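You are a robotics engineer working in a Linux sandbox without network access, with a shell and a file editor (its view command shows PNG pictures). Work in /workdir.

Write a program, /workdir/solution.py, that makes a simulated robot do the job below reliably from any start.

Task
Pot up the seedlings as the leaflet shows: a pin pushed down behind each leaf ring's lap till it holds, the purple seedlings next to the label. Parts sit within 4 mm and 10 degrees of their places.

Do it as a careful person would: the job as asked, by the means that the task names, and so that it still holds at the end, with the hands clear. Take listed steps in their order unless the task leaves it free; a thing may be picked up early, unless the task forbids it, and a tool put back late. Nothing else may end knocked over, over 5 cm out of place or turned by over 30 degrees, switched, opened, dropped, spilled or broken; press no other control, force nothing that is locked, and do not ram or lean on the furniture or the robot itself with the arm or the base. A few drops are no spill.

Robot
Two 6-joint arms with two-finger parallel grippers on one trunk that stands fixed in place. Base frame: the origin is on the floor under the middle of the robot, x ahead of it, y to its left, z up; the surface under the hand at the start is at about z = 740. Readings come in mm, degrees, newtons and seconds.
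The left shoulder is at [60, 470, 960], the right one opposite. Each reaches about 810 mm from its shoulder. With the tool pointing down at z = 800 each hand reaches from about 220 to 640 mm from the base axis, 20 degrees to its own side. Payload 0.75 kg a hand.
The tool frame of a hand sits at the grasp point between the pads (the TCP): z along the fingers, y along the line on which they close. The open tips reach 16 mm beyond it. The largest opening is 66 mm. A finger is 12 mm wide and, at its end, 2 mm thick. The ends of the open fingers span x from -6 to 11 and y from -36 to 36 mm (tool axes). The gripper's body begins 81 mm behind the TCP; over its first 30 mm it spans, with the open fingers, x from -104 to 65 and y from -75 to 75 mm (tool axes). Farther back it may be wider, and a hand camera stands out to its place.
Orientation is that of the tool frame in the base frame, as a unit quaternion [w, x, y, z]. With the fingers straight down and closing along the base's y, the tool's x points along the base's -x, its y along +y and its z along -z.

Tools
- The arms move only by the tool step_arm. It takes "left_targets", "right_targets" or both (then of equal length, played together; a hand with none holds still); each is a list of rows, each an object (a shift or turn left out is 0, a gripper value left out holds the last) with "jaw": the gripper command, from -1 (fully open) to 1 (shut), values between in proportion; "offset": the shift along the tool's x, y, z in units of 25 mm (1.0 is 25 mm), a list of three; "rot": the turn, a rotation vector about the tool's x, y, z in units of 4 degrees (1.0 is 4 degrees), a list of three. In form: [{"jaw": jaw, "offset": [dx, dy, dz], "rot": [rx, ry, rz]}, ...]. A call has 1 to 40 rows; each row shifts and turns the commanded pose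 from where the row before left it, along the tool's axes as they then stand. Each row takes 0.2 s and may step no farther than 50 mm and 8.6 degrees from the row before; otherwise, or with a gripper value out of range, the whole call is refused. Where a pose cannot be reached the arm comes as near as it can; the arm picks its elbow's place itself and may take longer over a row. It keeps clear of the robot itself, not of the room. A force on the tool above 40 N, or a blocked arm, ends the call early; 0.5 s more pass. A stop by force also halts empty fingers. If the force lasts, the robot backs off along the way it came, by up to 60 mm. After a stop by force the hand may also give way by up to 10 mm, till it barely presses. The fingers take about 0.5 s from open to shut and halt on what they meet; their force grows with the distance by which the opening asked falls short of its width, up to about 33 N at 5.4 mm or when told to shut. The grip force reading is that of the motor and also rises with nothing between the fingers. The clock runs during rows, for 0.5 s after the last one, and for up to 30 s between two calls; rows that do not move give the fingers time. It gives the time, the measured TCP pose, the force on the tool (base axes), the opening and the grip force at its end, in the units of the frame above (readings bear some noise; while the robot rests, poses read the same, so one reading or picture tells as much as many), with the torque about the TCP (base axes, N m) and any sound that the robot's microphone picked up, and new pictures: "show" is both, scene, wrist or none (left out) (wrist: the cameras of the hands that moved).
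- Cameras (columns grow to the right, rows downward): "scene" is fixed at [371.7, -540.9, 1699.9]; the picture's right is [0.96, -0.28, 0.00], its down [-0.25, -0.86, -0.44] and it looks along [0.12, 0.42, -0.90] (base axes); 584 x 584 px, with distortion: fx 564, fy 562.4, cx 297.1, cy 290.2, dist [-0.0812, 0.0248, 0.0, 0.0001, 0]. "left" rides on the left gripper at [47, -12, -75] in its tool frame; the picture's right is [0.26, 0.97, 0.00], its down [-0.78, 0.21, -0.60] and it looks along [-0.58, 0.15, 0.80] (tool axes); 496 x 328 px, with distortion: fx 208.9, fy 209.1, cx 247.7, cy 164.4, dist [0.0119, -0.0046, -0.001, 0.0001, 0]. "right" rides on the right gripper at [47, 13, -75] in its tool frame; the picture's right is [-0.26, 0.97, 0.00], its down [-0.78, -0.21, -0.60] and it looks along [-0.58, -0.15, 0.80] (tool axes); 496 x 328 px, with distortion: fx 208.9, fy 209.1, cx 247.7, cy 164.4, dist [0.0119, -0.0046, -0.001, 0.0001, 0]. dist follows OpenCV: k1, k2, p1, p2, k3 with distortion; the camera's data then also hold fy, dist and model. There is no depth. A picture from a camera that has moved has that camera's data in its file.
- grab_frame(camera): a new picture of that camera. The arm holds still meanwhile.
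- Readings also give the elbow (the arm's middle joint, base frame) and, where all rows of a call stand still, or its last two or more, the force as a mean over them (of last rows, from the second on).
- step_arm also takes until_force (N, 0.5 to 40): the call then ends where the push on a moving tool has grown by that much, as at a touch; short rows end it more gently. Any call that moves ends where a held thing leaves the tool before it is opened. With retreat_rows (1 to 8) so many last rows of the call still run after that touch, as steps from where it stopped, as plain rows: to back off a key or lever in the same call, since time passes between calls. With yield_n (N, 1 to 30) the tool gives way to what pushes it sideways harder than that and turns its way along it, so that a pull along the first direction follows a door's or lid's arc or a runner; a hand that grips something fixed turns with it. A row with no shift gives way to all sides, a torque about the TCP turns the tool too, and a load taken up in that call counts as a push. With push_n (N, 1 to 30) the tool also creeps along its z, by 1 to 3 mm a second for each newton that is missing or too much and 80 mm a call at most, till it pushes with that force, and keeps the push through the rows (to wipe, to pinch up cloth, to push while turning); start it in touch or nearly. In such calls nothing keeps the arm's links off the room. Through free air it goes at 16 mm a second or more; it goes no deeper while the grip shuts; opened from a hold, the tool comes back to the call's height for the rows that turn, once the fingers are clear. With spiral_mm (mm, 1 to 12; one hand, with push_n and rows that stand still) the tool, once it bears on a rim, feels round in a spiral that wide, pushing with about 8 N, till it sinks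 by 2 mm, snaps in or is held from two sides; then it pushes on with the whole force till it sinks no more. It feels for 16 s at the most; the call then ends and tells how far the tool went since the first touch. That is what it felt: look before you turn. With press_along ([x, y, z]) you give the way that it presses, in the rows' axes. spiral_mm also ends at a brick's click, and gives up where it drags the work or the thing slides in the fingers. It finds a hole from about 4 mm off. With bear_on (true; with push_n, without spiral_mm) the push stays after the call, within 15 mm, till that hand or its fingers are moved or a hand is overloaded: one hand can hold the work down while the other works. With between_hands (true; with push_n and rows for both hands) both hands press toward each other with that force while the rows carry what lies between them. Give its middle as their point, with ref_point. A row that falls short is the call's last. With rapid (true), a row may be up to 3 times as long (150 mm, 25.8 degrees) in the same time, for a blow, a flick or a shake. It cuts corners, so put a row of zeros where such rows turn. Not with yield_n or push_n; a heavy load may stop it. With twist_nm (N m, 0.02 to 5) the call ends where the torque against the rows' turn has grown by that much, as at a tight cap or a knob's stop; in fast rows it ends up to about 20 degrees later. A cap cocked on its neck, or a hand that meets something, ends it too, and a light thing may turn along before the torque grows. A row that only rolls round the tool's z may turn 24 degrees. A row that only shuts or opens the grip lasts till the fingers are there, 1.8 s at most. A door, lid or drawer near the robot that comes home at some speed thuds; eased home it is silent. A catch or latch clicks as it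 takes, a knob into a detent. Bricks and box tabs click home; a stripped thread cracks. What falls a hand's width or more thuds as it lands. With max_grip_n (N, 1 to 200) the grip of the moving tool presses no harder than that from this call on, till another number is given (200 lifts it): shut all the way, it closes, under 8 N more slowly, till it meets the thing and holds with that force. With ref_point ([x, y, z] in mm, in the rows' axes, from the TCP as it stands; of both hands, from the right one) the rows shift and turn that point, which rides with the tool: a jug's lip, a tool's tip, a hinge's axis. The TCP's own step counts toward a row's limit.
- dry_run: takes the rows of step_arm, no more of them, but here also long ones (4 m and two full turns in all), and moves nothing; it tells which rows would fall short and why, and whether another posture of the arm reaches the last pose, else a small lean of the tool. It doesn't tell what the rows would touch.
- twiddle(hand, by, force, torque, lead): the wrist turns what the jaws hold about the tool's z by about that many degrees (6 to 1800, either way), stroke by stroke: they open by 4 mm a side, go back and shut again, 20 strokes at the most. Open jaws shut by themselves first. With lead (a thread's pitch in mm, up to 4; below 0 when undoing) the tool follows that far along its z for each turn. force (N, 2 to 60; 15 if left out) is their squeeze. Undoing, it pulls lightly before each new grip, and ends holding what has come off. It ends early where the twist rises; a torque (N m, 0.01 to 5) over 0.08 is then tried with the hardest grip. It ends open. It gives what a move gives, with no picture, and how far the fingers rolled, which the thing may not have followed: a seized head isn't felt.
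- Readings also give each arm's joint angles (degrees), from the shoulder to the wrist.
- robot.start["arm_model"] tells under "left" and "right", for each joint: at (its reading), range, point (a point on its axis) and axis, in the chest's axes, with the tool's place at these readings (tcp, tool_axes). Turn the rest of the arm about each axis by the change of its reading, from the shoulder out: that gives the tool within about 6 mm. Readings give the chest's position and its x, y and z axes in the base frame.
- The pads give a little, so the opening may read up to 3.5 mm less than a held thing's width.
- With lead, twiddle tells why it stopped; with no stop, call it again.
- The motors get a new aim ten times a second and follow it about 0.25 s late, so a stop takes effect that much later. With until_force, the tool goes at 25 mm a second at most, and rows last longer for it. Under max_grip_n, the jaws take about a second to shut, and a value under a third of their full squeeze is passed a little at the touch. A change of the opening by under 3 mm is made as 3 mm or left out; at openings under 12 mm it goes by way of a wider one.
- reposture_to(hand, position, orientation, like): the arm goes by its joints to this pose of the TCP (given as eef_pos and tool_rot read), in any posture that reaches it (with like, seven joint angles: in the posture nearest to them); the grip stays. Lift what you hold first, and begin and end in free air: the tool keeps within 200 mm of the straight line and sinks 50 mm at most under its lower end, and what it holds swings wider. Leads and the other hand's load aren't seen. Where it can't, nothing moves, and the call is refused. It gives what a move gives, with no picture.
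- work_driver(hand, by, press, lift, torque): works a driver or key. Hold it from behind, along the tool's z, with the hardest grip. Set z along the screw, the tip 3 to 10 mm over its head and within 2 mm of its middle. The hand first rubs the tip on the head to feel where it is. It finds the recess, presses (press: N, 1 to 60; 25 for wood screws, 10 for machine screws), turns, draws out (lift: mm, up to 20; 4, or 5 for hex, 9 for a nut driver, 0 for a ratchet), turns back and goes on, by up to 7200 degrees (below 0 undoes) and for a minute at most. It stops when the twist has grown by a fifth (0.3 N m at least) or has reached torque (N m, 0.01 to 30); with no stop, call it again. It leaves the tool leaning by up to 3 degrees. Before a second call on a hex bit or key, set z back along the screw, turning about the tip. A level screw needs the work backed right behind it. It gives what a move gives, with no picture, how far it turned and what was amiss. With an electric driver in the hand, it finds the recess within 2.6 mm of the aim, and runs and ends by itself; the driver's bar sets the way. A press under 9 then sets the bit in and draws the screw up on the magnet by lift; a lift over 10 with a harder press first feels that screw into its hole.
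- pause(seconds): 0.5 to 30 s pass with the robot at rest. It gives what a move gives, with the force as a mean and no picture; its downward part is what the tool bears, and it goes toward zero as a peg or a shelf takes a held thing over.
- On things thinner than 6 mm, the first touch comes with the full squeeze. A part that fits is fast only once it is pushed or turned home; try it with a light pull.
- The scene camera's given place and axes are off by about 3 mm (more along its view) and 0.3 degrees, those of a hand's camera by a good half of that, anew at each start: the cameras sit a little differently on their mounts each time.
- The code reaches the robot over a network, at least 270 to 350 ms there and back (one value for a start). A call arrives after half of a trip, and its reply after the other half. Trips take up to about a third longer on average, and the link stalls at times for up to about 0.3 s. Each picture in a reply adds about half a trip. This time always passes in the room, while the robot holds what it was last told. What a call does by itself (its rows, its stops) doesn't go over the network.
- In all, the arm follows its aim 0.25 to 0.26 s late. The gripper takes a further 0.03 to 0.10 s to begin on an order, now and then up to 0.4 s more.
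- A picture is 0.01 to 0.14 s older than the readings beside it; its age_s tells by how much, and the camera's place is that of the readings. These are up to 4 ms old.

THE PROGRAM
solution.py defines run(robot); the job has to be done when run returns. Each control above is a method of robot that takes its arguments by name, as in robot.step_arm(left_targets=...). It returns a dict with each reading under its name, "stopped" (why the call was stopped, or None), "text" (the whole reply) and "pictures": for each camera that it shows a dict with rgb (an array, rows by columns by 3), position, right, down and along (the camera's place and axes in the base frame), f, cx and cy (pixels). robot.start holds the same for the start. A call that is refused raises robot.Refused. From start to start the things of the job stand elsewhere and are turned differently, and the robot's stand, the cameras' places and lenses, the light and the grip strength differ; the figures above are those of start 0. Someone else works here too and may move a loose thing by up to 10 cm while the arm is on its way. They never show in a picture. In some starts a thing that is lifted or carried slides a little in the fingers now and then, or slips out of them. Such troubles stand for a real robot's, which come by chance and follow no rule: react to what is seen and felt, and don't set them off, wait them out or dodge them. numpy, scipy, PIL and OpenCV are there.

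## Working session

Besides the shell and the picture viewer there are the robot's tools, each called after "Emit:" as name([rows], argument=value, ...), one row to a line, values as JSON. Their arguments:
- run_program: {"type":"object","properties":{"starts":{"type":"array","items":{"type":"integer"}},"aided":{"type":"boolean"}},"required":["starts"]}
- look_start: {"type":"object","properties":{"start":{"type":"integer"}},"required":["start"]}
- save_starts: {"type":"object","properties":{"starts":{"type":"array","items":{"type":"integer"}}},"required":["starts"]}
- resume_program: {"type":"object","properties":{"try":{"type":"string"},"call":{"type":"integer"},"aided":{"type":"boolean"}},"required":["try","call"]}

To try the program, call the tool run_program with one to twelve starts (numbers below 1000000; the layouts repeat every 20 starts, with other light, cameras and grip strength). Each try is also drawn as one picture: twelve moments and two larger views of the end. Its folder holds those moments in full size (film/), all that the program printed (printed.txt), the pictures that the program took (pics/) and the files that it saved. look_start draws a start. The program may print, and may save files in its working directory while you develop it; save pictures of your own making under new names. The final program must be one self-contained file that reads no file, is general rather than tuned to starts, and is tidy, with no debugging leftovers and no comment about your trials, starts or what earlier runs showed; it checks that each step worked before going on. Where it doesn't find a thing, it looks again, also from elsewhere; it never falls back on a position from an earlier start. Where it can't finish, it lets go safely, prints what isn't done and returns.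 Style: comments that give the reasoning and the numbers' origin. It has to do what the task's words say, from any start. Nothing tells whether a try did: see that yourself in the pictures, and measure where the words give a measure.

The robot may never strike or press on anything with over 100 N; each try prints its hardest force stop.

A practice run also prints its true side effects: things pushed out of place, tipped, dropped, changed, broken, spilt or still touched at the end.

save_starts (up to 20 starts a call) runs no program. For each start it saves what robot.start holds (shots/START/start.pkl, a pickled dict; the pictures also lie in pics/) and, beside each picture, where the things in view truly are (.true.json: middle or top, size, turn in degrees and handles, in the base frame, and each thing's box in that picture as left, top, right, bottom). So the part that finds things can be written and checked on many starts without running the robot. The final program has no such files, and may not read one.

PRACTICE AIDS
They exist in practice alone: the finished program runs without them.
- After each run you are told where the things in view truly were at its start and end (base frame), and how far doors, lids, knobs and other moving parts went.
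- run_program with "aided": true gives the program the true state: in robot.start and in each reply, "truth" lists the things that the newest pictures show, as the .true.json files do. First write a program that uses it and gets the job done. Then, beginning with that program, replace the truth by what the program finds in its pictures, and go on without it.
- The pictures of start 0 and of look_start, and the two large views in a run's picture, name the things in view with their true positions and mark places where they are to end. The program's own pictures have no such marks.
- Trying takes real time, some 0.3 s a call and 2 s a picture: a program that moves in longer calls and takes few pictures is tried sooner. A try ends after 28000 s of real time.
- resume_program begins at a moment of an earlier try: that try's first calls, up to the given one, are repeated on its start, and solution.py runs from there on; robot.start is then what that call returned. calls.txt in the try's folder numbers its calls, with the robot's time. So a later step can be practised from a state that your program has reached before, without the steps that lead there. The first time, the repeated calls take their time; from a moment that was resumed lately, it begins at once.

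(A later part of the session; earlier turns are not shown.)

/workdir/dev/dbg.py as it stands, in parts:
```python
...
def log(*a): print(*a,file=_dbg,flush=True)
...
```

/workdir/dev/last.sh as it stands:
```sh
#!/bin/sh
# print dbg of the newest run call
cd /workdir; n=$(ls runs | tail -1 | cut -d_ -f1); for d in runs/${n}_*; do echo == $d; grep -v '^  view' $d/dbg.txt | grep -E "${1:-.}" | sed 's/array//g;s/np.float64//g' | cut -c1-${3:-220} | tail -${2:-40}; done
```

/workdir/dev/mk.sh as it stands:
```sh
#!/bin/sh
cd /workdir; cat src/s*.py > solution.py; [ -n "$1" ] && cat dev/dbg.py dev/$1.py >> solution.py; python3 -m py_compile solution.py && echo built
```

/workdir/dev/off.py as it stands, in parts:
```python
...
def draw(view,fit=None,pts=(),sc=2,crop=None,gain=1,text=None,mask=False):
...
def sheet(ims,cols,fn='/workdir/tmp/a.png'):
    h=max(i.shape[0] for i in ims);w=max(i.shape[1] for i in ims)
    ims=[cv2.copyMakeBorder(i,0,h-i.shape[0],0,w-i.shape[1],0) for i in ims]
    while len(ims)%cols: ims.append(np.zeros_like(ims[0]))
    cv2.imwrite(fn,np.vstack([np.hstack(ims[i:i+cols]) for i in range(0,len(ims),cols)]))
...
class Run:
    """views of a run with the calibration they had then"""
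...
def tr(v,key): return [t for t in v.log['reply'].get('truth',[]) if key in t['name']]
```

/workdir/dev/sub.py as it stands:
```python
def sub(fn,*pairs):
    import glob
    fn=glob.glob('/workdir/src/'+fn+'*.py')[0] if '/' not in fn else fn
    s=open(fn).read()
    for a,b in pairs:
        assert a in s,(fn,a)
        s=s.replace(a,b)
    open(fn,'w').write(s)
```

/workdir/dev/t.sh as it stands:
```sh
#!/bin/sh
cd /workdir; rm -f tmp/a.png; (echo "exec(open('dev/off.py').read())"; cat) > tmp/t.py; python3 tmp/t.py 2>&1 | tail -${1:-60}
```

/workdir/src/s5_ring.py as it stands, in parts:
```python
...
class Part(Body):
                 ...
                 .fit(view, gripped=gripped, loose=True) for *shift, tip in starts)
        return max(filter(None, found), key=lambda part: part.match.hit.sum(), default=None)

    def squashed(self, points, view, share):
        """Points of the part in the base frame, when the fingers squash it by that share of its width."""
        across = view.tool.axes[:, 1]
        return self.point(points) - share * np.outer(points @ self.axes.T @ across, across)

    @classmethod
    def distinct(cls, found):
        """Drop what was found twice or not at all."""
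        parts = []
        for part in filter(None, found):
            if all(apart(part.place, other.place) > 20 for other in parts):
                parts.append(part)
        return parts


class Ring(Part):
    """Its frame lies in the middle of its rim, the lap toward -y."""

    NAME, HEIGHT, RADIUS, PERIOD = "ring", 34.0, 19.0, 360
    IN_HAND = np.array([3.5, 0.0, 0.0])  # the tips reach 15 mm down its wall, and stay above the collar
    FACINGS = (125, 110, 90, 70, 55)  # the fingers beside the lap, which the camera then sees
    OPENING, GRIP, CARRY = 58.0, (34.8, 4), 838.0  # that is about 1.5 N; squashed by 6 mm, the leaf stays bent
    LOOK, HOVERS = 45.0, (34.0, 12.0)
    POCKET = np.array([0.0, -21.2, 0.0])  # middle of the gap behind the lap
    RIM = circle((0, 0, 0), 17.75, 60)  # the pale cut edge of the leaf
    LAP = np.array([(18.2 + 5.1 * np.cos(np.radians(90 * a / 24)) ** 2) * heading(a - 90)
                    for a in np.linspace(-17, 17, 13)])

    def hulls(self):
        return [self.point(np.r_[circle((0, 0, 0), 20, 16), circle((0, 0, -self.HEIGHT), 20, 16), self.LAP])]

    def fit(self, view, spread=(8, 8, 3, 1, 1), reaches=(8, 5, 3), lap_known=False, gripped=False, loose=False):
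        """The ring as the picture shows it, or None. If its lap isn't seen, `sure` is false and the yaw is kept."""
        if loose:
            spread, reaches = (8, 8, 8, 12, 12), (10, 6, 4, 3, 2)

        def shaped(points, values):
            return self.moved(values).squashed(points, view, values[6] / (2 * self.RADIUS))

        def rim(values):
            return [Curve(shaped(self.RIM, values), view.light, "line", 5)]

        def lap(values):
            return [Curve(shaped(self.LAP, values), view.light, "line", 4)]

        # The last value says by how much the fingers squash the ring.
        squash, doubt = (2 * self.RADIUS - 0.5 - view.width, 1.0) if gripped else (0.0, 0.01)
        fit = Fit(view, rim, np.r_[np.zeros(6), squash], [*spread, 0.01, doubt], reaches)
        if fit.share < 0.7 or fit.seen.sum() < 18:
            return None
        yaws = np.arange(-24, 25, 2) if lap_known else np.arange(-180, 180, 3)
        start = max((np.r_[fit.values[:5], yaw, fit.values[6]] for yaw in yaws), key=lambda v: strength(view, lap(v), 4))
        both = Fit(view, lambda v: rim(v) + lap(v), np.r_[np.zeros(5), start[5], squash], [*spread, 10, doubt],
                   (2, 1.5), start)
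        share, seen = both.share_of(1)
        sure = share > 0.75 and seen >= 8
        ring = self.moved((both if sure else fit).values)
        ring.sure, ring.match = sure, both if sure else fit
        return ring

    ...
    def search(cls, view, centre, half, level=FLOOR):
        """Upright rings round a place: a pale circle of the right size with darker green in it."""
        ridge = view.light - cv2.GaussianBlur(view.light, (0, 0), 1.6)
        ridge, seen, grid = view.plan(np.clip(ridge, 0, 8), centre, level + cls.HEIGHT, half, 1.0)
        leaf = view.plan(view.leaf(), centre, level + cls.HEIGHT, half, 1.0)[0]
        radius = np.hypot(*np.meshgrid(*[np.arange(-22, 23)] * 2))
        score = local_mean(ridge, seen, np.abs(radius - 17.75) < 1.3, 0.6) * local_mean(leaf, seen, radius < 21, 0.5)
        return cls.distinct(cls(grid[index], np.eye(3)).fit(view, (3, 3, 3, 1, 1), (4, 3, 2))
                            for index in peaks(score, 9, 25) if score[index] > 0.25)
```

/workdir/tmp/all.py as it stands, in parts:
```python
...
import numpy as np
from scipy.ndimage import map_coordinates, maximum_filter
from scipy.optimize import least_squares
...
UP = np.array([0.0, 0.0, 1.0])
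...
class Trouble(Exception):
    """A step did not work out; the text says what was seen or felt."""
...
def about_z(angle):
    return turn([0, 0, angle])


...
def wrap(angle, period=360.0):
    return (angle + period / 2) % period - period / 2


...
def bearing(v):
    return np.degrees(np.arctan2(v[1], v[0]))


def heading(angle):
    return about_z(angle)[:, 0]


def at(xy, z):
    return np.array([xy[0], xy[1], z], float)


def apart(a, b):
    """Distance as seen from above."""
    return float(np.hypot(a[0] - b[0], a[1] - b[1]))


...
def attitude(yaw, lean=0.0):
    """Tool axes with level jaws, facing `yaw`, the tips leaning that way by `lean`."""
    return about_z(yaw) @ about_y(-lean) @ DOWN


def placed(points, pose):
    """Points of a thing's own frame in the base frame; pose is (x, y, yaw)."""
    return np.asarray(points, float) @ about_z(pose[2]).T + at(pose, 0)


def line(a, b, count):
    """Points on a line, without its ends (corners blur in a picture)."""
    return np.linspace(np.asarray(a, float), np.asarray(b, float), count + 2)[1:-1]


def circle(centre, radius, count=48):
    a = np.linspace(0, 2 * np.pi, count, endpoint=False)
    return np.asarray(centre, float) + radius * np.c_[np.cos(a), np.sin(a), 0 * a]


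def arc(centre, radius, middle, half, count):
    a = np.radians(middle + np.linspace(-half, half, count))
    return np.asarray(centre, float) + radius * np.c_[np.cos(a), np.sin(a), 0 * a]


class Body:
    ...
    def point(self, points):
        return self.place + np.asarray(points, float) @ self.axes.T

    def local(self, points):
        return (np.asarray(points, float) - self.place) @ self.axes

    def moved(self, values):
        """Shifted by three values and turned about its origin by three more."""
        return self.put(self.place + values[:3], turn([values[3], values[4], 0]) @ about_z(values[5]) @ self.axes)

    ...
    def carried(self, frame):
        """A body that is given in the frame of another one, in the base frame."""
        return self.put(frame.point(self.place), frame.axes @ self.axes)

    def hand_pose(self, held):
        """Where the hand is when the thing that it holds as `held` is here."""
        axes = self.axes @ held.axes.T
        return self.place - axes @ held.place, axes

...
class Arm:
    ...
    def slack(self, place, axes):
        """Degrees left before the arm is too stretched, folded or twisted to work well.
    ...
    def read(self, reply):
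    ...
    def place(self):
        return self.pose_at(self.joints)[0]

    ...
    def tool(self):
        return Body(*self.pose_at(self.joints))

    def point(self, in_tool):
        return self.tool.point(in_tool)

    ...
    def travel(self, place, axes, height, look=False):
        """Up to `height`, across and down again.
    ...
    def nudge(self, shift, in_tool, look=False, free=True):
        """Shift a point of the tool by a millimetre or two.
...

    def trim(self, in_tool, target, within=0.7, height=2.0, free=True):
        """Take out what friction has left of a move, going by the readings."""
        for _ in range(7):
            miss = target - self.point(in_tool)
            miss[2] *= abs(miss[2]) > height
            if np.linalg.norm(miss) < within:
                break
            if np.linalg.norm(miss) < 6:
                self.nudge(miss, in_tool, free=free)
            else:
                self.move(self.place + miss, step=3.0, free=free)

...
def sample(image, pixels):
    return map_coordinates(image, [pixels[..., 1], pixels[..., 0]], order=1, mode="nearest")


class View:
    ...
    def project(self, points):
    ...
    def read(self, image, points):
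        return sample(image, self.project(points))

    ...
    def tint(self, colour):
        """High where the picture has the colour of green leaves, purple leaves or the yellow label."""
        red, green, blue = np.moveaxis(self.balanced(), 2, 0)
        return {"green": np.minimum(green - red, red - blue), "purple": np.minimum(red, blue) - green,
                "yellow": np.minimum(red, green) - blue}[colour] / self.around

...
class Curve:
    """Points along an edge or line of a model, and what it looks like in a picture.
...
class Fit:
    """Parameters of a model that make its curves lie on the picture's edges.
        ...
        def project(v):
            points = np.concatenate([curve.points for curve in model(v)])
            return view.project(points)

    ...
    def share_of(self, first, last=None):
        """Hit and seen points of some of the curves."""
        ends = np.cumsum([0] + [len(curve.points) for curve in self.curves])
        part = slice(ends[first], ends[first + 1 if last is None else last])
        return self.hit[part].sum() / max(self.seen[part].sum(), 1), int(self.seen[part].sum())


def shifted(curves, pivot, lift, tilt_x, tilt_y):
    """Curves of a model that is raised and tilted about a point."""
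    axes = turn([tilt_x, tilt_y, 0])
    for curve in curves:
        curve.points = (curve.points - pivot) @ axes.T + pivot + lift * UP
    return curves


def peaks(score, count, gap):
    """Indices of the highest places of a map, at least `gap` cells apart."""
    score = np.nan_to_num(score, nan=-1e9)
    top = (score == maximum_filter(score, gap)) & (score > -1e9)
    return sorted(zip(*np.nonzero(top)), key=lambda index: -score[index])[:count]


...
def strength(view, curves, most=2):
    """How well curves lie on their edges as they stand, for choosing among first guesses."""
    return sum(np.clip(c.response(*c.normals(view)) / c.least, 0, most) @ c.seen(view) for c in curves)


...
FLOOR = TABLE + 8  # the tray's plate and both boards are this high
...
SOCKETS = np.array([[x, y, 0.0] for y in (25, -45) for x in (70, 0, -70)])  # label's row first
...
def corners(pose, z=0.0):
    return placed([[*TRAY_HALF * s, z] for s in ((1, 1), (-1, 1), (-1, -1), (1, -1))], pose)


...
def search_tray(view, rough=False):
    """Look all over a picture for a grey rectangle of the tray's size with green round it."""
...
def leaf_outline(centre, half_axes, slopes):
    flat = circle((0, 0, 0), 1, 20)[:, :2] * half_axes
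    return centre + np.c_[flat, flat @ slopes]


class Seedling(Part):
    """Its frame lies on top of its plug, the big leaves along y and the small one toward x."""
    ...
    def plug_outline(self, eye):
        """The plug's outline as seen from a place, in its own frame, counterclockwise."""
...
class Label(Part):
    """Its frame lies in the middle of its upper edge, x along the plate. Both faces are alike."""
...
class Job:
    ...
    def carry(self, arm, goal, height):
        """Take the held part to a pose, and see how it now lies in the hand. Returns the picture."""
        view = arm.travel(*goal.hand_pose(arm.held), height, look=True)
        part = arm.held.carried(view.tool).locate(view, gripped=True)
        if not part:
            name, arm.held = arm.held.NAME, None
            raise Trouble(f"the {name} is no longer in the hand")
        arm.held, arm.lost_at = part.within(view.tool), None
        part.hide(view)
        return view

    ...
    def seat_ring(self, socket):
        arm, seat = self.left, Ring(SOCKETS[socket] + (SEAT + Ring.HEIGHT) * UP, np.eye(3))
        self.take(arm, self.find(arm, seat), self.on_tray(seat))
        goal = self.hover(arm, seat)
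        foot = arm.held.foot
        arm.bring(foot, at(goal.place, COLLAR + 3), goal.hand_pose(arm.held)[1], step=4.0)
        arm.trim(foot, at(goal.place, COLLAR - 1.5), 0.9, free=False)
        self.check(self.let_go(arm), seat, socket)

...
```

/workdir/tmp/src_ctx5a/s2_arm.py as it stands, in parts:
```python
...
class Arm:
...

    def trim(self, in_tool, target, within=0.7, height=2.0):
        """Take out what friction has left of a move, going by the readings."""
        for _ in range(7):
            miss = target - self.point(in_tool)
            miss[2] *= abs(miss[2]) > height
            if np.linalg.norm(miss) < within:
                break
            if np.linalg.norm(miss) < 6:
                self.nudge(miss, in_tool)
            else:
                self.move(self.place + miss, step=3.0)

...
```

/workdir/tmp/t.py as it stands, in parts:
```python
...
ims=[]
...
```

```bash
cd /workdir && python3 - <<'E'
exec(open('dev/sub.py').read())
s=open('src/s5_ring.py').read()
a=s.index('    def fit(self, view, spread=(8, 8, 3, 1, 1)');b=s.index('    @classmethod\n    def search')
s=s[:a]+'''    def foot_edges(self, eye, lap_known):
        """The stretches of its foot that show from a place: through its opening, and outside, away from the lap."""
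        eye, bearings = self.local(eye), np.arange(-100, 260, 6)
        outward = np.array([heading(b) for b in bearings])
        points = self.WALL * outward - self.HEIGHT * UP
        inside = np.linalg.norm(points + (eye - points) * self.HEIGHT / (self.HEIGHT + eye[2]), axis=1) < self.WALL - 2
        outside = (outward @ eye > 25) & (np.abs(wrap(bearings + 100)) > 42) & lap_known
        for shown, kind in (inside, "rise"), (outside, "fall"):
            stretches, count = label(shown)
            yield from ((points[stretches == n], kind) for n in range(1, count + 1) if (stretches == n).sum() > 3)

    def fit(self, view, spread=(8, 8, 3, 1, 1), reaches=(8, 5, 3), lap_known=False, gripped=False, loose=False):
        """The ring as the picture shows it, or None. If its lap isn't seen, `sure` is false and the yaw is kept."""
        if loose:
            spread, reaches = (8, 8, 8, 12, 12), (10, 6, 4, 3, 2)

        def shaped(points, values):
            return self.moved(values).squashed(points, view, values[6] / (2 * self.RADIUS))

        def rim(values):
            return [Curve(shaped(self.RIM, values), view.light, "line", 5)]

        def lap(values):
            return [Curve(shaped(self.LAP, values), view.light, "line", 4)]

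        # The last value says by how much the fingers squash the ring.
        squash, doubt = (2 * self.RADIUS - 0.5 - view.width, 1.0) if gripped else (0.0, 0.01)
        fit = Fit(view, rim, np.r_[np.zeros(6), squash], [*spread, 0.01, doubt], reaches)
        if fit.share < 0.7 or fit.seen.sum() < 18:
            return None
        yaws = np.arange(-24, 25, 2) if lap_known else np.arange(-180, 180, 3)
        start = max((np.r_[fit.values[:5], yaw, fit.values[6]] for yaw in yaws), key=lambda v: strength(view, lap(v), 4))
        both = Fit(view, lambda v: rim(v) + lap(v), np.r_[np.zeros(5), start[5], squash], [*spread, 10, doubt],
                   (2, 1.5), start)
        share, seen = both.share_of(1)
        sure = share > 0.75 and seen >= 8
        fit = both if sure else fit
        # The rim alone hardly tells the tilt, and it is the foot that has to enter the collar.
        edges, leafy = list(self.moved(fit.values).foot_edges(view.eye, sure)), view.greenness + view.warmth / 2
        whole = Fit(view, lambda v: rim(v) + [Curve(shaped(points, v), leafy, kind, 3) for points, kind in edges],
                    fit.values, [*spread[:3], 6, 6, 0.01, doubt], (9, 6, 3, 2, 2))
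        share, seen = whole.share_of(1, 1 + len(edges))
        fit = whole if share > 0.6 and seen >= 10 and whole.share > 0.7 else fit
        ring = self.moved(fit.values)
        ring.sure, ring.match = sure, fit
        return ring

    def fit_held(self, view):
        return self.fit(view, (3, 3, 2, 1.5, 1.5), lap_known=True, gripped=True)

'''+s[b:]
s=s.replace('''    RIM = circle((0, 0, 0), 17.75, 60)  # the pale cut edge of the leaf''','''    WALL = 17.8  # radius of the leaf itself
    RIM = circle((0, 0, 0), WALL, 60)  # its pale cut edge''').replace("np.abs(radius - 17.75)","np.abs(radius - cls.WALL)")
s=s.replace("label(shown)","ndimage.label(shown)")
open('src/s5_ring.py','w').write(s)
sub('s1',("from scipy.ndimage import map_coordinates, maximum_filter","from scipy import ndimage"))
sub('s3',("return map_coordinates(","return ndimage.map_coordinates("),("== maximum_filter(","== ndimage.maximum_filter("))
sub('s2',("height=2.0, free=True):","height=2.0):"),("self.nudge(miss, in_tool, free=free)","self.nudge(miss, in_tool)"),("step=3.0, free=free)","step=3.0)"),
("            if np.linalg.norm(miss) < within:\n","            if np.linalg.norm(miss) < within or self.astray:\n"))
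sub('s9',("0.9, free=False)","1.2)"),
('''        view = arm.travel(*goal.hand_pose(arm.held), height, look=True)
''','''        if arm.slack(*goal.hand_pose(arm.held)) < -5:
            raise Trouble(f"the {arm.held.NAME} can't be taken to its place as it is held")
        view = arm.travel(*goal.hand_pose(arm.held), height, look=True)
'''))
E
dev/t.sh <<'E'
for name in '032_start0','031_start7','031_start0':
  R=Run(name)
  for n,l in enumerate(R.log):
    v=R[n];out=[]
    if 'find' in l['tag'] and 'bear' not in l['tag'] or 'let_go' in l['tag']:
        for r in Ring.search(v,v.tool.place,170):
            t=min(tr(v,'ring'),key=lambda t:apart(t['centre'],r.place));out.append(f"{r.tilt:.0f}/{t['tilt']}{'' if r.sure else '?'}")
        print(n,*out,end=' | ')
E
dev/mk.sh e20
```

```text
0 2/0 2/0 0/0 0/0 | 4 | 5 | 9 | 10 | 14 1/0 | 18 | 19 1/0 | 23 0/0 | 28 | 29 1/0? | 22 2/0 2/0 0/0 1/0 | 26 0/0 | 30 0/0 | 35 0/0 0/0 | 39 1/0? 1/0 0/0 0/0 | 40 | 41 1/0 1/0 | 45 1/0 0/0 1/0 0/0 | 49 1/0 1/0 | 50 | 52 | 22 1/0 2/0 0/0 1/0 | 26 0/0 | 31 0/0 | 35 | 39 | 40 | 41 1/0 | 44 | 45 | 46 0/0 | 51 3/0 2/0? 0/0 1/0 | 52 | 53 | 54 1/0 | 58 3/0 0/0 1/0 | 59 | 60 | 61 | 62 1/0? | 63 | 64 1/0 | 68 1/0 0/0 | 69 | built
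```

Emit:
resume_program(try="031_start0", call=34, aided=true)

```text
start 0: the program ran to its end; ended at 2001 s after 583 calls; force stops 0; side effects: pot pin on the floor; pot ring on the floor; pot plug on the floor; pot plug is still touched; picture: runs/033_start0/film.png
truly, at the start (base frame, mm): black potting tray middle [503.0, -23.0, 757.0], turned -97.0 degrees; rolled leaf ring middle [373.0, 390.0, 765.0], turned -78.0 degrees; green plug seedling middle [385.0, -238.0, 789.0], turned -86.0 degrees; rolled leaf ring middle [369.0, 315.0, 765.0], turned -133.0 degrees; green plug seedling middle [505.0, -309.0, 789.0], turned -86.0 degrees; rolled leaf ring middle [457.0, 384.0, 765.0], turned -33.0 degrees; green plug seedling middle [397.0, -397.0, 789.0], turned -86.0 degrees; rolled leaf ring middle [452.0, 308.0, 765.0], turned -88.0 degrees; purple plug seedling middle [499.0, -229.0, 789.0], turned -86.0 degrees; rolled leaf ring middle [539.0, 382.0, 765.0], turned -113.0 degrees; purple plug seedling middle [391.0, -317.0, 789.0], turned -86.0 degrees; rolled leaf ring middle [535.0, 302.0, 765.0], turned -58.0 degrees; purple plug seedling middle [516.0, -404.0, 789.0], turned 121.0 degrees; yellow row label middle [594.0, -282.0, 789.0], turned -86.0 degrees; parts board middle [475.0, -311.0, 754.0], turned -86.0 degrees; seed cloth middle [677.0, -500.0, 764.0], its own corners [[578.0, -481.0, 754.0], [652.0, -509.0, 741.0], [769.0, -518.0, 741.0], [669.0, -460.0, 778.0]], 14% lying open
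truly, at the end (base frame, mm): black potting tray middle [429.0, 76.0, 757.0], turned -178.0 degrees; rolled leaf ring middle [499.0, 126.0, 771.0], turned -178.0 degrees; green plug seedling middle [434.0, 93.0, 791.0], turned -176.0 degrees; rolled leaf ring middle [430.0, 110.0, 781.0], turned -175.0 degrees; green plug seedling middle [413.0, 503.0, 759.0], turned -61.0 degrees; rolled leaf ring middle [449.0, 47.0, 780.0], turned 111.0 degrees; green plug seedling middle [306.0, 472.0, 968.0], turned -89.0 degrees; purple plug seedling middle [509.0, 52.0, 816.0], turned 153.0 degrees; rolled leaf ring middle [398.0, 497.0, 760.0], turned -59.0 degrees; purple plug seedling middle [454.0, 46.0, 781.0], turned 104.0 degrees; rolled leaf ring middle [501.0, 56.0, 771.0], turned 170.0 degrees; yellow row label middle [432.0, 2.0, 795.0], turned 1.0 degrees; palm rib pin middle [498.0, 144.0, 787.0], turned -139.0 degrees; palm rib pin middle [504.0, 73.0, 786.0], turned -153.0 degrees; palm rib pin middle [434.0, 111.0, 805.0], turned -162.0 degrees; parts board middle [475.0, -311.0, 754.0], turned -86.0 degrees
seat_seedling 0: the seedling sits 3.1 mm and 1 degrees off
seat_seedling 0: the seedling sits 3.2 mm and 1 degrees off
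seat_seedling 0: the seedling is no longer in the hand
seat_seedling 1: the seedling is not seen in its place
seat_seedling 1: the seedling is not seen in its place
seat_seedling 1: there is no room on the mat to pass the seedling on
seat_seedling 2: the seedling sits 16.9 mm and 22 degrees off
seat_seedling 2: there is no room on the mat to pass the seedling on
seat_seedling 2: there is no room on the mat to pass the seedling on
seat_seedling 3: the seedling sits 4.2 mm and 7 degrees off
seat_seedling 3: the seedling is no longer in the hand
seat_seedling 3: the seedling sits 4.3 mm and 5 degrees off
seat_seedling 4: the seedling is not seen in its place
seat_seedling 4: the seedling is no longer in the hand
seat_seedling 4: no seedling is seen
seat_seedling 5: no seedling is seen
seat_seedling 5: no seedling is seen
seat_seedling 5: no seedling is seen
seat_label 0: the label sits 4.0 mm and 1 degrees off
seat_label 0: the label is out of the right arm's reach
seat_label 0: the label is out of the right arm's reach
```

```bash
cd /workdir; dev/last.sh '^(##|check|press|TROUBLE|.*TROUBLE| SOUND|CHECK)' 400 150 | sed 's/\[\[1.0.*heard/heard/' | head -75
```

```text
== runs/033_start0
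## ring 0 t=153
check ('ring', 0, (([ 69.9,  24.6, 788.4]), -1.2, 0.3), 'true', ([365.0, 51.0, 771.0], -179.0, 0))
## ring 1 t=199
check ('ring', 1, (([  0.6,  25.3, 788.3]), 0.1, 0.6), 'true', ([434.0, 54.0, 771.0], -178.0, 0))
## ring 2 t=256
check ('ring', 2, (([-69.8,  24.3, 787.3]), -2.2, 0.1), 'true', ([505.0, 58.0, 771.0], 180.0, 0))
## ring 3 t=305
check ('ring', 3, (([ 70. , -45. , 788.5]), -1.0, 0.2), 'true', ([362.0, 121.0, 771.0], -179.0, 0))
## ring 4 t=343
check ('ring', 4, (([ -0.4, -45.2, 788.2]), -0.9, 0.3), 'true', ([432.0, 124.0, 771.0], -179.0, 0))
## ring 5 t=386
check ('ring', 5, (([-69.3, -44.8, 788.5]), 0.3, 0.4), 'true', ([500.0, 127.0, 771.0], -177.0, 0))
CHECKPOINT ring t=425.6
## pin 0 t=426
 SOUND  heard: snap
press (True, ([-0.2,  0.3,  5.4]))
## pin 1 t=467
 SOUND  0.0, 0.0001], [0.0, 1.0, 0.0], [-0.0001, 0.0, 1.0]] heard: snap
press (True, ([0.5, 0.3, 5.7]))
## pin 2 t=512
 SOUND  0.0, 0.0001], [0.0, 1.0, 0.0], [-0.0001, 0.0, 1.0]] heard: snap
press (True, ([ 0.6, -0.9,  5.7]))
## pin 3 t=554
 SOUND  0.0, 0.0001], [0.0, 1.0, 0.0], [-0.0001, 0.0, 1.0]] heard: snap
press (True, ([-0. , -0.4,  5.8]))
## pin 4 t=593
 SOUND  heard: snap
press (True, ([-0.8,  0.3,  5.5]))
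## pin 5 t=642
 SOUND  0.0, 0.0001], [0.0, 1.0, 0.0], [-0.0001, 0.0, 1.0]] heard: snap
press (True, ([0.6, 0.2, 4.8]))
CHECKPOINT pin t=690.4
## seedling 0 t=690
check TROUBLE the seedling sits 3.1 mm and 1 degrees off
check TROUBLE the seedling sits 3.2 mm and 1 degrees off
carry TROUBLE the seedling is no longer in the hand
## seedling 1 t=835
 SOUND  heard: thud, thud
check TROUBLE the seedling is not seen in its place
check TROUBLE the seedling is not seen in its place
relay_place TROUBLE there is no room on the mat to pass the seedling on
## seedling 2 t=1111
check TROUBLE the seedling sits 16.9 mm and 22 degrees off
relay_place TROUBLE there is no room on the mat to pass the seedling on
relay_place TROUBLE there is no room on the mat to pass the seedling on
## seedling 3 t=1168
check TROUBLE the seedling sits 4.2 mm and 7 degrees off
carry TROUBLE the seedling is no longer in the hand
 SOUND  heard: thud, thud
check TROUBLE the seedling sits 4.3 mm and 5 degrees off
## seedling 4 t=1364
check TROUBLE the seedling is not seen in its place
carry TROUBLE the seedling is no longer in the hand
find TROUBLE no seedling is seen
## seedling 5 t=1570
find TROUBLE no seedling is seen
find TROUBLE no seedling is seen
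find TROUBLE no seedling is seen
CHECKPOINT seedling t=1876.6
## label 0 t=1877
press (False, ([-0.7,  1.4, -6.6]))
check TROUBLE the label sits 4.0 mm and 1 degrees off
take TROUBLE the label is out of the right arm's reach
take TROUBLE the label is out of the right arm's reach
CHECKPOINT label t=1964.1
```

View /workdir/runs/033_start0/film.png

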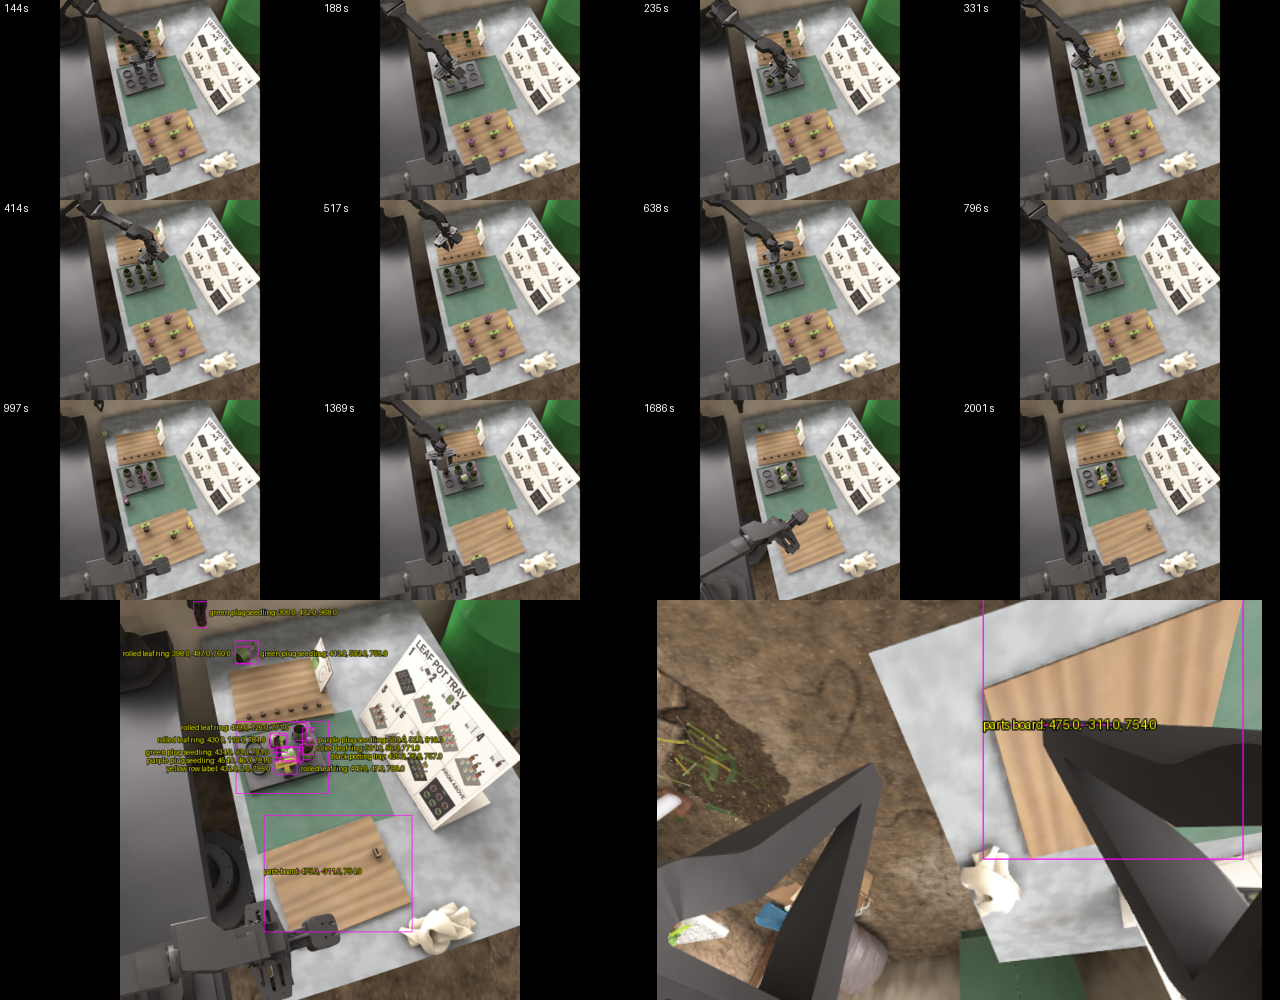

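```bash
cd /workdir && sed 's/array//g;s/np.float64//g' runs/033_start0/dbg.txt | awk '/## seedling 0/{p=1} /## seedling 1/{p=0} p' | cut -c1-160; sed 's/array//g;s/np.float64//g' runs/033_start0/dbg.txt | awk '/## label 0/{p=1} p' | cut -c1-160 | head -24; grep -n " 690.4" runs/033_start0/calls.txt; ls -la --time-style=full-iso runs/033_start0 | head -14 | cut -c30-
```

```text
## seedling 0 t=690
  view 62 _follow/look_at/find t=703
  view 63 _follow/look_at/find t=706
find ('seedling', 'purple', (([ 520.9, -405.3,  783.8]), 120.0, 0.6), 2)
relay_place (([322.6, -64.9, 780. ]), -178.0, 0.0)
  view 64 _follow/take/relay t=715
 trim [-0.64  0.67  0.08] -> [-0.64  0.67  0.08] 0.0s
take ('seedling', 'at', (([ 520.7, -404. ,  783.2]), 120.3, 0.0), 'true', ([516.0, -404.0, 789.0], 121.0, 0), 'lean 0', 'w', 25.5)
  view 65 _follow/carry/relay t=730
carry (([ 3.3, -0.5,  4.6]), ([ 0.6, -1.5, -1.2]), 'sh 0.70', 'w', 25.5)
 trim [0.94 0.4  0.52] -> [0.94 0.4  0.52] 0.0s
  view 66 _follow/let_go/relay/seat_seedling t=740
  view 67 _follow/take/seat_seedling t=756
 trim [-0.08 -1.49  0.07] -> [-0.06 -1.18 -0.62] 1.6s
take ('seedling', 'at', (([318.3, -66.3, 776. ]), -179.6, 0.0), 'true', ([321.0, -64.0, 781.0], -179.0, 0), 'lean 6', 'w', 26.2)
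  view 68 _follow/carry/hover t=770
carry (([1.5, 0.6, 7.6]), ([-0.5, -1.8, -2.2]), 'sh 0.59', 'w', 26.2)
track_tray (2.0, ([ 430.9,   73.8, -178.2]))
  view 69 _follow/carry/hover t=773
carry (([1.3, 0.6, 7.8]), ([-0.4, -0.3, -0.1]), 'sh 0.57', 'w', 26.2)
track_tray (0.5, ([ 430.8,   74.1, -178.1]))
 trim [ 0.12 -1.08 -0.92] -> [-0.47  0.11 -0.9 ] 5.0s
  view 70 _follow/let_go/seat_seedling/attempt t=788
check TROUBLE the seedling sits 3.1 mm and 1 degrees off
  view 71 _follow/take/seat_seedling t=791
 trim [ 0.01 -0.29 -1.23] -> [ 0.01 -0.29 -1.23] 0.0s
take ('seedling', 'at', (([360.9,  48. , 791.6]), -178.8, 0.0), 'true', ([364.0, 50.0, 795.0], -179.0, 1), 'lean 0', 'w', 33.2)
  view 72 _follow/carry/hover t=802
carry (([0.6, 0.8, 9.2]), ([-0.7,  0.2,  1.3]), 'sh 0.52', 'w', 27.3)
track_tray (0.6, ([ 430.4,   74. , -178. ]))
  view 73 _follow/carry/hover t=805
carry (([-0.6,  1.4, 10.4]), ([ 0.6, -0.4, -0.2]), 'sh 0.53', 'w', 27.3)
track_tray (0.4, ([ 430.7,   73.8, -178.1]))
 trim [-1.2   0.39  0.78] -> [0.21 0.47 0.67] 6.7s
  view 74 _follow/let_go/seat_seedling/attempt t=822
check TROUBLE the seedling sits 3.2 mm and 1 degrees off
  view 75 _follow/take/seat_seedling t=824
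 trim [-0.25  0.81  0.87] -> [-0.25  0.81  0.87] 0.0s
take ('seedling', 'at', (([359.7,  48.8, 792. ]), -179.1, 0.0), 'true', ([361.0, 50.0, 795.0], -178.0, 0), 'lean 0', 'w', 37.2)
  view 76 _follow/carry/hover t=835
carry TROUBLE the seedling is no longer in the hand
## label 0 t=1877
  view 210 _follow/look_at/see_tray/seat_label t=1887
track_tray (6.6, ([ 430.2,   75.9, -177.9]))
  view 211 _follow/look_at/find t=1892
find ('label', None, (([ 596.2, -282.4,  827.6]), 93.4, 1.8), 2)
  view 212 _follow/take/seat_label t=1896
 trim [-1.    2.32 -2.96] -> [ 0.02 -0.98 -1.8 ] 1.7s
take ('label', 'at', (([ 598.4, -280.9,  827.4]), 94.5, 0.0), 'true', ([594.0, -282.0, 789.0], -86.0, 2), 'lean 18', 'w', 55.4)
  view 213 _follow/carry/hover t=1912
carry (([ 5.7, -0.4,  0. ]), ([2.9, 0.3, 0. ]), 'sh 0.81', 'w', 55.4)
track_tray (0.8, ([ 430.3,   75.8, -177.6]))
  view 214 _follow/carry/hover t=1914
carry (([ 6. , -0.6, -0.2]), ([0.1, 0.2, 0.1]), 'sh 0.79', 'w', 55.4)
track_tray (0.2, ([ 430.2,   75.8, -177.6]))
 trim [-2.89 -1.1  -0.67] -> [-0.21  0.3  -0.26] 6.8s
press (False, ([-0.7,  1.4, -6.6]))
  view 215 _follow/let_go/seat_label/attempt t=1948
check TROUBLE the label sits 4.0 mm and 1 degrees off
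  view 216 _follow/look_at/see_tray/seat_label t=1954
track_tray (1.3, ([ 429.8,   75.8, -178. ]))
  view 217 _follow/look_at/find t=1957
find ('label', None, (([432.6,   2.7, 831.3]), 1.1, 1.2), 2)
take TROUBLE the label is out of the right arm's reach
  view 218 _follow/look_at/see_tray/seat_label t=1961
264:264 690.4 s step_arm

  4096 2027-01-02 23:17:45.093743655 +0000 .
  4096 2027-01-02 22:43:32.409645523 +0000 ..
 13130 1970-01-01 00:00:00.000000000 +0000 calls.txt
 27610 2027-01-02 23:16:59.585741479 +0000 dbg.txt
  4096 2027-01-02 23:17:45.045743652 +0000 film
248820 1970-01-01 00:00:00.000000000 +0000 film.png
379183 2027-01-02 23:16:31.337740129 +0000 label.state
928715 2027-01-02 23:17:05.049741740 +0000 log.pkl
 62893 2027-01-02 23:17:04.930389691 +0000 moves.txt
 20480 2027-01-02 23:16:59.572899518 +0000 pics
378930 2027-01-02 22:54:50.983667918 +0000 pin.state
  1153 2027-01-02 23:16:31.333740128 +0000 printed.txt
377824 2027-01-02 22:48:03.771206655 +0000 ring.state
```

```bash
cd /workdir && dev/t.sh <<'E'
R=Run('033_start0');ims=[]
for n,c in (67,(318.3,-66.3,780)),(68,None),(70,(360.9,48.,794)):
    v=R[n]
    if c: s=Seedling(np.array(c),about_z(-179),'purple');f=s.fit(v)
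    else: s=Seedling(np.array([3.5,0,4]),attitude(90,6).T,'purple').carried(v.tool);f=s.fit_held(v)
    print(n,f.place,f.tilt,f.match.share,[(t['centre'],t['yaw']) for t in tr(v,'seedl') if apart(t['centre'],s.place)<30],v.tool.place)
    ims.append(draw(v,f.match,sc=3,crop=(150,0,360,230 if c else 300),gain=1.3,text=n))
sheet(ims,3)
E
```

```text
67 [318.28 -66.17 776.46] 0.34918981409964517 0.7974683544303798 [([320.0, -64.0, 781.0], -179.0)] [323.41 -68.19 843.11]
68 [363.85  47.76 857.55] 2.0578616507206564 0.5689655172413793 [([365.0, 52.0, 862.0], -178.0)] [363.5   46.69 865.07]
70 [360.22  48.54 791.86] 0.7226737812058639 0.6153846153846154 [([363.0, 50.0, 795.0], -178.0)] [360.56  48.22 874.63]
```

View /workdir/tmp/a.png

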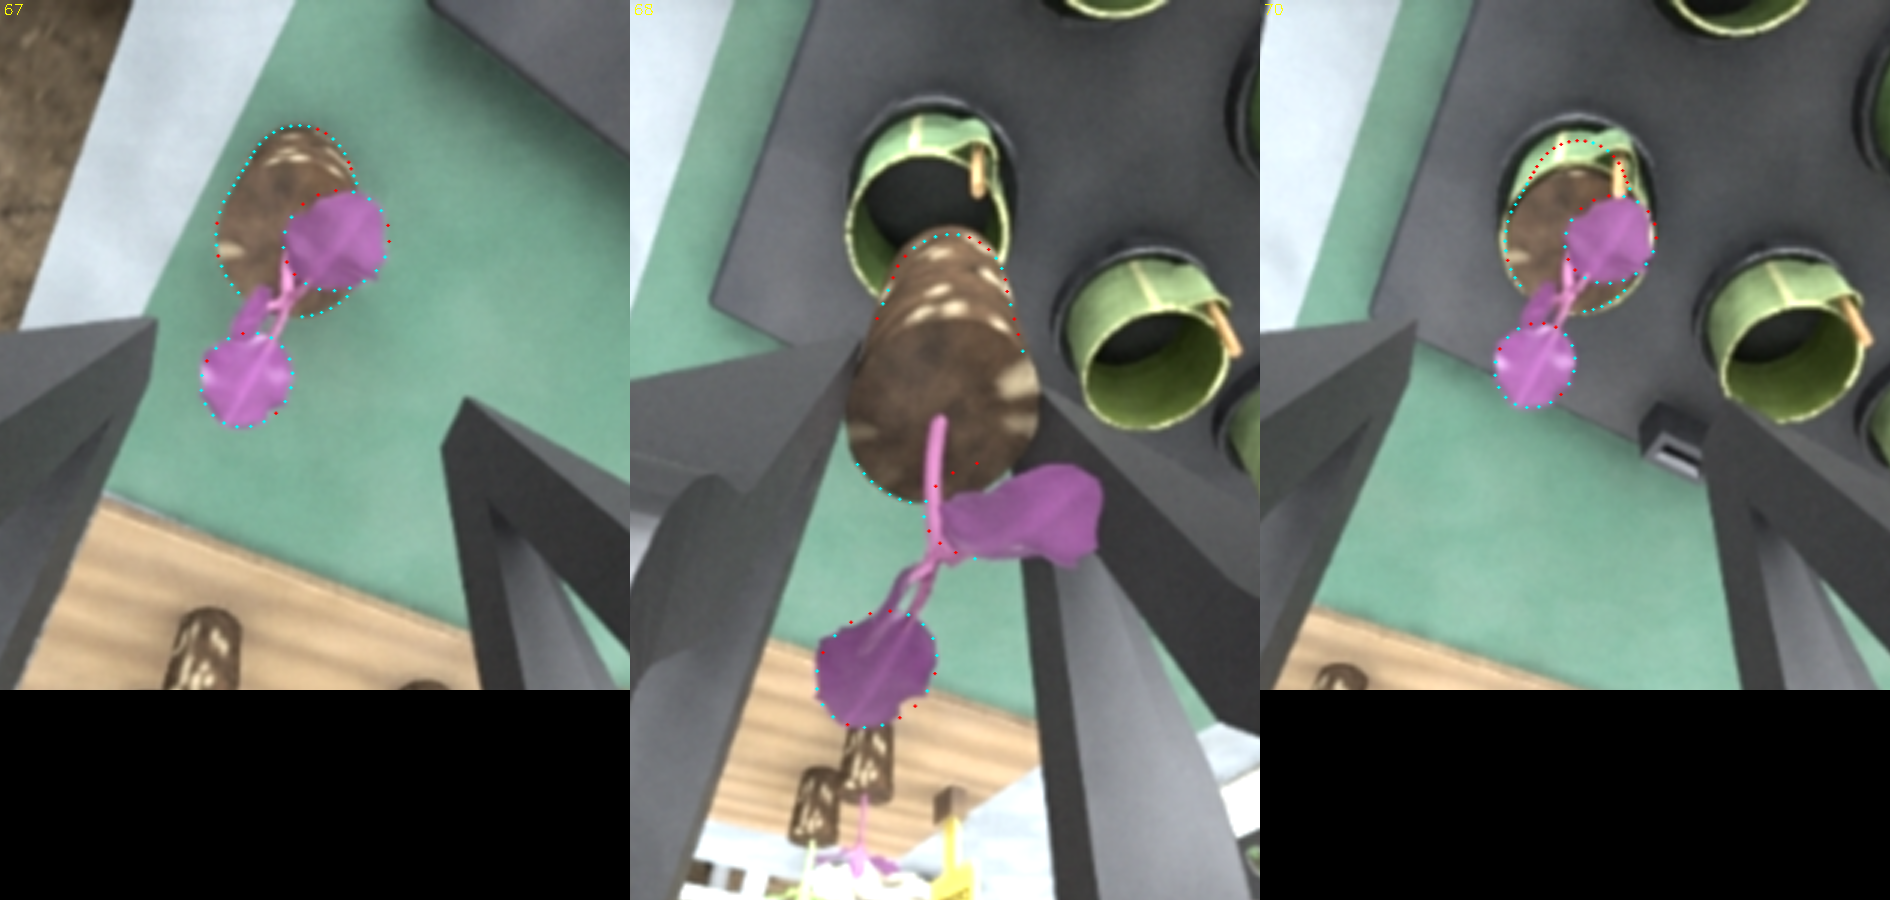

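```bash
cd /workdir && dev/t.sh <<'E'
R=Run('030_start0')
V=[R[n] for n,l in enumerate(R.log) if 'orbit' in l['tag']];print(len(V))
def multi(views,model,guess,spread,reaches=(6,4,2.5,2,2)):
    x=np.array(guess,float);spread=np.array(spread,float)
    for reach in reaches:
        A=[];b=[]
        for v in views:
            pr=lambda y:v.project(np.concatenate([c.points for c in model(v,y)]))
            f,nn,seen,m=(np.concatenate(p) for p in zip(*(c.search(v,reach) for c in model(v,x))))
            h=pr(x);A.append(np.array([((pr(x+d)-h)*nn).sum(1)/.02 for d in np.eye(len(x))*.02]).T[m]);b.append(((f-h)*nn).sum(1)[m])
        A=np.vstack(A);b=np.concatenate(b);ch=np.zeros(len(x));sc=max(.4,reach/4)
        for _ in range(8):
            w=1/(1+((b-A@ch)/sc)**2)/(2*sc)**2;N=A.T@(A*w[:,None])+np.diag(spread**-2.);ch=np.linalg.solve(N,A.T@(w*b)+(guess-x)/spread**2)
        x=x+ch
    return x,np.sqrt(np.diag(np.linalg.inv(N))),np.median(np.abs(b-A@ch)),len(b)
S=[t for t in R.start['truth'] if 'seedling' in t['name']];near=sorted(S,key=lambda t:apart(t['centre'],(60,-470)))[:2]
for t in near:
    col=t['name'].split()[0];s0=Seedling(at(t['centre'],785)+[3,0,0],about_z(t['yaw']),col)
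    vs=[v for v in V if np.linalg.norm(v.project(s0.place)-[248,110])<110 and s0.fit(v)]
    def model(v,x):
        s=s0.moved([*x[:3],0,0,x[3]]);tint=v.tint(col);soil=v.light+1.5*v.greenness;bare=v.free*(cv2.dilate(tint,np.ones((5,5)))<10)
        P=s0.plug_outline(v.eye);out=[]
        for p in P:
            f=-p[:,2:]/40;r=np.linalg.norm(p[:,:2],axis=1,keepdims=True)
            out.append(Curve(s.point(np.c_[p[:,:2]/r*(x[4]*(1-f)+x[5]*f),-f*x[6]]),soil,'rise',8,bare))
        return out+[Curve(s.point(leaf_outline((x[7+i*5],sg*x[8+i*5],x[9+i*5]),x[10+i*5:12+i*5],(0,sl))),tint,'fall',6) for i,(sg,sl) in enumerate(((1,.28),(-1,-.34)))]
    x,e,med,n=multi(vs,model,[0,0,0,0,16.6,13.85,40,0,15,34,8.3,9,0,15,34.7,8,9],[5]*17)
    print(t['centre'],len(vs),s0.place+x[:3],x[3:],'\n',e,med,n)
# label
L=[t for t in R.start['truth'] if 'label' in t['name']][0];l0=Label(at(L['centre'],828)+[3,0,0],about_z(L['yaw']))
vs=[v for v in V if l0.fit(v)];print(len(vs),[(l0.fit(v).place[2].round(1),np.linalg.norm(v.eye-l0.place).round()) for v in vs])
def model(v,x):
    l=l0.moved(x[:6]);w,h,s=x[6:9];O=np.array([[s,0,-58],[s,0,-h],[w,0,-h],[w,0,0],[-w,0,0],[-w,0,-h],[-s,0,-h],[-s,0,-58]]);eye=l0.local(v.eye);out=[]
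    for a,b in zip(O,O[1:]):
        far=np.cross([0,1,0],b-a)@(eye-a)>0
        out.append(Curve(l.point(line(a,b,8)+[0,np.sign(eye[1])*(-1 if far else 1)*x[9],0]),v.tint('yellow'),'fall' if eye[1]<0 else 'rise',8))
    return out
x,e,med,n=multi(vs,model,[0,0,0,0,0,0,28,33,7,1],[5]*10);print(l0.place+x[:3],x[3:],e,med,n)
E
```

```text
19
[397.0, -397.0, 789.0] 8 [ 401.55 -398.23  784.06] [ 2.65 16.4  13.62 40.46  0.57 14.83 33.85  8.33  9.11 -0.84 15.12 34.46  8.03  9.01] 
 [0.07 0.09 0.26 2.14 0.11 0.15 0.66 0.58 0.13 0.31 0.12 0.12 0.59 0.12 0.31 0.13 0.1 ] 0.3831639175582324 592
[391.0, -317.0, 789.0] 9 [ 394.98 -317.97  784.3 ] [ 1.85 16.27 13.74 40.55  0.53 14.74 33.6   8.29  9.12 -0.29 14.96 34.18  7.88  8.84] 
 [0.07 0.07 0.25 1.95 0.09 0.14 0.58 0.52 0.12 0.29 0.11 0.11 0.53 0.11 0.29 0.12 0.11] 0.3876894108292951 638
8 [(np.float64(825.4), np.float64(292.0)), (np.float64(827.6), np.float64(321.0)), (np.float64(828.0), np.float64(240.0)), (np.float64(825.2), np.float64(267.0)), (np.float64(825.9), np.float64(117.0)), (np.float64(827.1), np.float64(131.0)), (np.float64(827.3), np.float64(119.0)), (np.float64(827.4), np.float64(113.0))]
[ 599.36 -281.48  825.59] [-0.52  1.65  0.17 27.67 31.09  6.68  1.27] [0.18 0.14 0.28 0.26 0.42 0.25 0.12 0.34 0.15 0.16] 0.42035506317642396 400
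```

```bash
cd /workdir && cat >> dev/off.py <<'E'
def bundle(views,model,shared,spread,poses,reaches=(5,3,2,2)):
    """shared shape values + 6 free values per view; model(view_index, pose, shared)"""
    x=np.array(shared,float);P=np.array(poses,float);ns=len(x);spread=np.array(spread,float);x0=x.copy();k=P.shape[1]
    for reach in reaches:
        rows=[];b=[]
        for i,v in enumerate(views):
            pr=lambda y:v.project(np.concatenate([c.points for c in model(i,y[ns:],y[:ns])]));y=np.r_[x,P[i]]
            f,nn,seen,m=(np.concatenate(p) for p in zip(*(c.search(v,reach) for c in model(i,P[i],x))))
            h=pr(y);J=np.array([((pr(y+d)-h)*nn).sum(1)/.02 for d in np.eye(len(y))*.02]).T[m]
            A=np.zeros((len(J),ns+k*len(views)));A[:,:ns]=J[:,:ns];A[:,ns+k*i:ns+k*i+k]=J[:,ns:];rows.append(A);b.append(((f-h)*nn).sum(1)[m])
        A=np.vstack(rows);b=np.concatenate(b);ch=np.zeros(A.shape[1]);sc=max(.35,reach/4);pri=np.r_[spread,np.full(P.size,30.)]
        for _ in range(8):
            w=1/(1+((b-A@ch)/sc)**2)/(2*sc)**2;N=A.T@(A*w[:,None])+np.diag(pri**-2.);ch=np.linalg.solve(N,A.T@(w*b)+np.r_[(x0-x)/spread**2,np.zeros(P.size)])
        x=x+ch[:ns];P=P+ch[ns:].reshape(P.shape)
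    return x,P,np.sqrt(np.diag(np.linalg.inv(N)))[:ns],np.median(np.abs(b-A@ch))
E
dev/t.sh <<'E'
for name in '031_start0','031_start7':
    R=Run(name);V=[];P=[]
    for n,l in enumerate(R.log[:18]):
        v=R[n];ref=R[[m for m,k in enumerate(R.log) if k['side']==l['side']][-1]] if l['side']=='left' else v
        f=search_tray(v,True)
        if f and f.hit.sum()>150: V.append(v);P.append(f.values)
    def model(i,p,x):
        view=V[i];curves=[];outline=placed([[x[0]*a,x[1]*b,0] for a,b in((1,1),(-1,1),(-1,-1),(1,-1))],p[:3])
        for a,b in zip(outline,np.roll(outline,-1,0)):
            side=np.cross(b-a,V[i].eye-a)[2]<0
            curves.append(Curve(line(a,b,50)+UP*(FLOOR-x[2] if side else FLOOR),view.greenness,'rise',3))
        for s in placed(SOCKETS+[0,x[7],0],p[:3]):
            near=bearing(view.eye-s)
            curves.append(Curve(arc(at(s,FLOOR+x[3]),x[4],near,70,12),view.light,'fall',4))
            curves.append(Curve(arc(at(s,FLOOR+x[5]),x[6],near+180,70,12),view.light,'rise',4))
        return shifted(curves,at(p,FLOOR),*p[3:])
    x,P2,e,med=bundle(V,model,[115,90,8,10,23.75,7.8,20.1,0],[5]*8,P);print(len(V),x,e,med)
v=V[-4];print(v.n);f=search_tray(v,True)
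R=Run('033_start0');v=R[215];t=(430.2,75.8,-177.6)
sheet([draw(v,pts=[line(a,b,40)+UP*z for z in(740,748) for a,b in zip(corners(t),np.roll(corners(t),1,0))],sc=3,gain=1.6)],1)
E
```

```text
14 [114.66  89.6    8.22   9.63  23.87   7.58  20.15   0.01] [0.16 0.17 0.69 0.32 0.09 0.32 0.14 0.14] 0.15770850482181828
12 [114.86  89.76   7.57   9.73  23.6    7.45  20.38  -0.11] [0.18 0.18 0.73 0.3  0.09 0.32 0.17 0.14] 0.173740268136411
12
```

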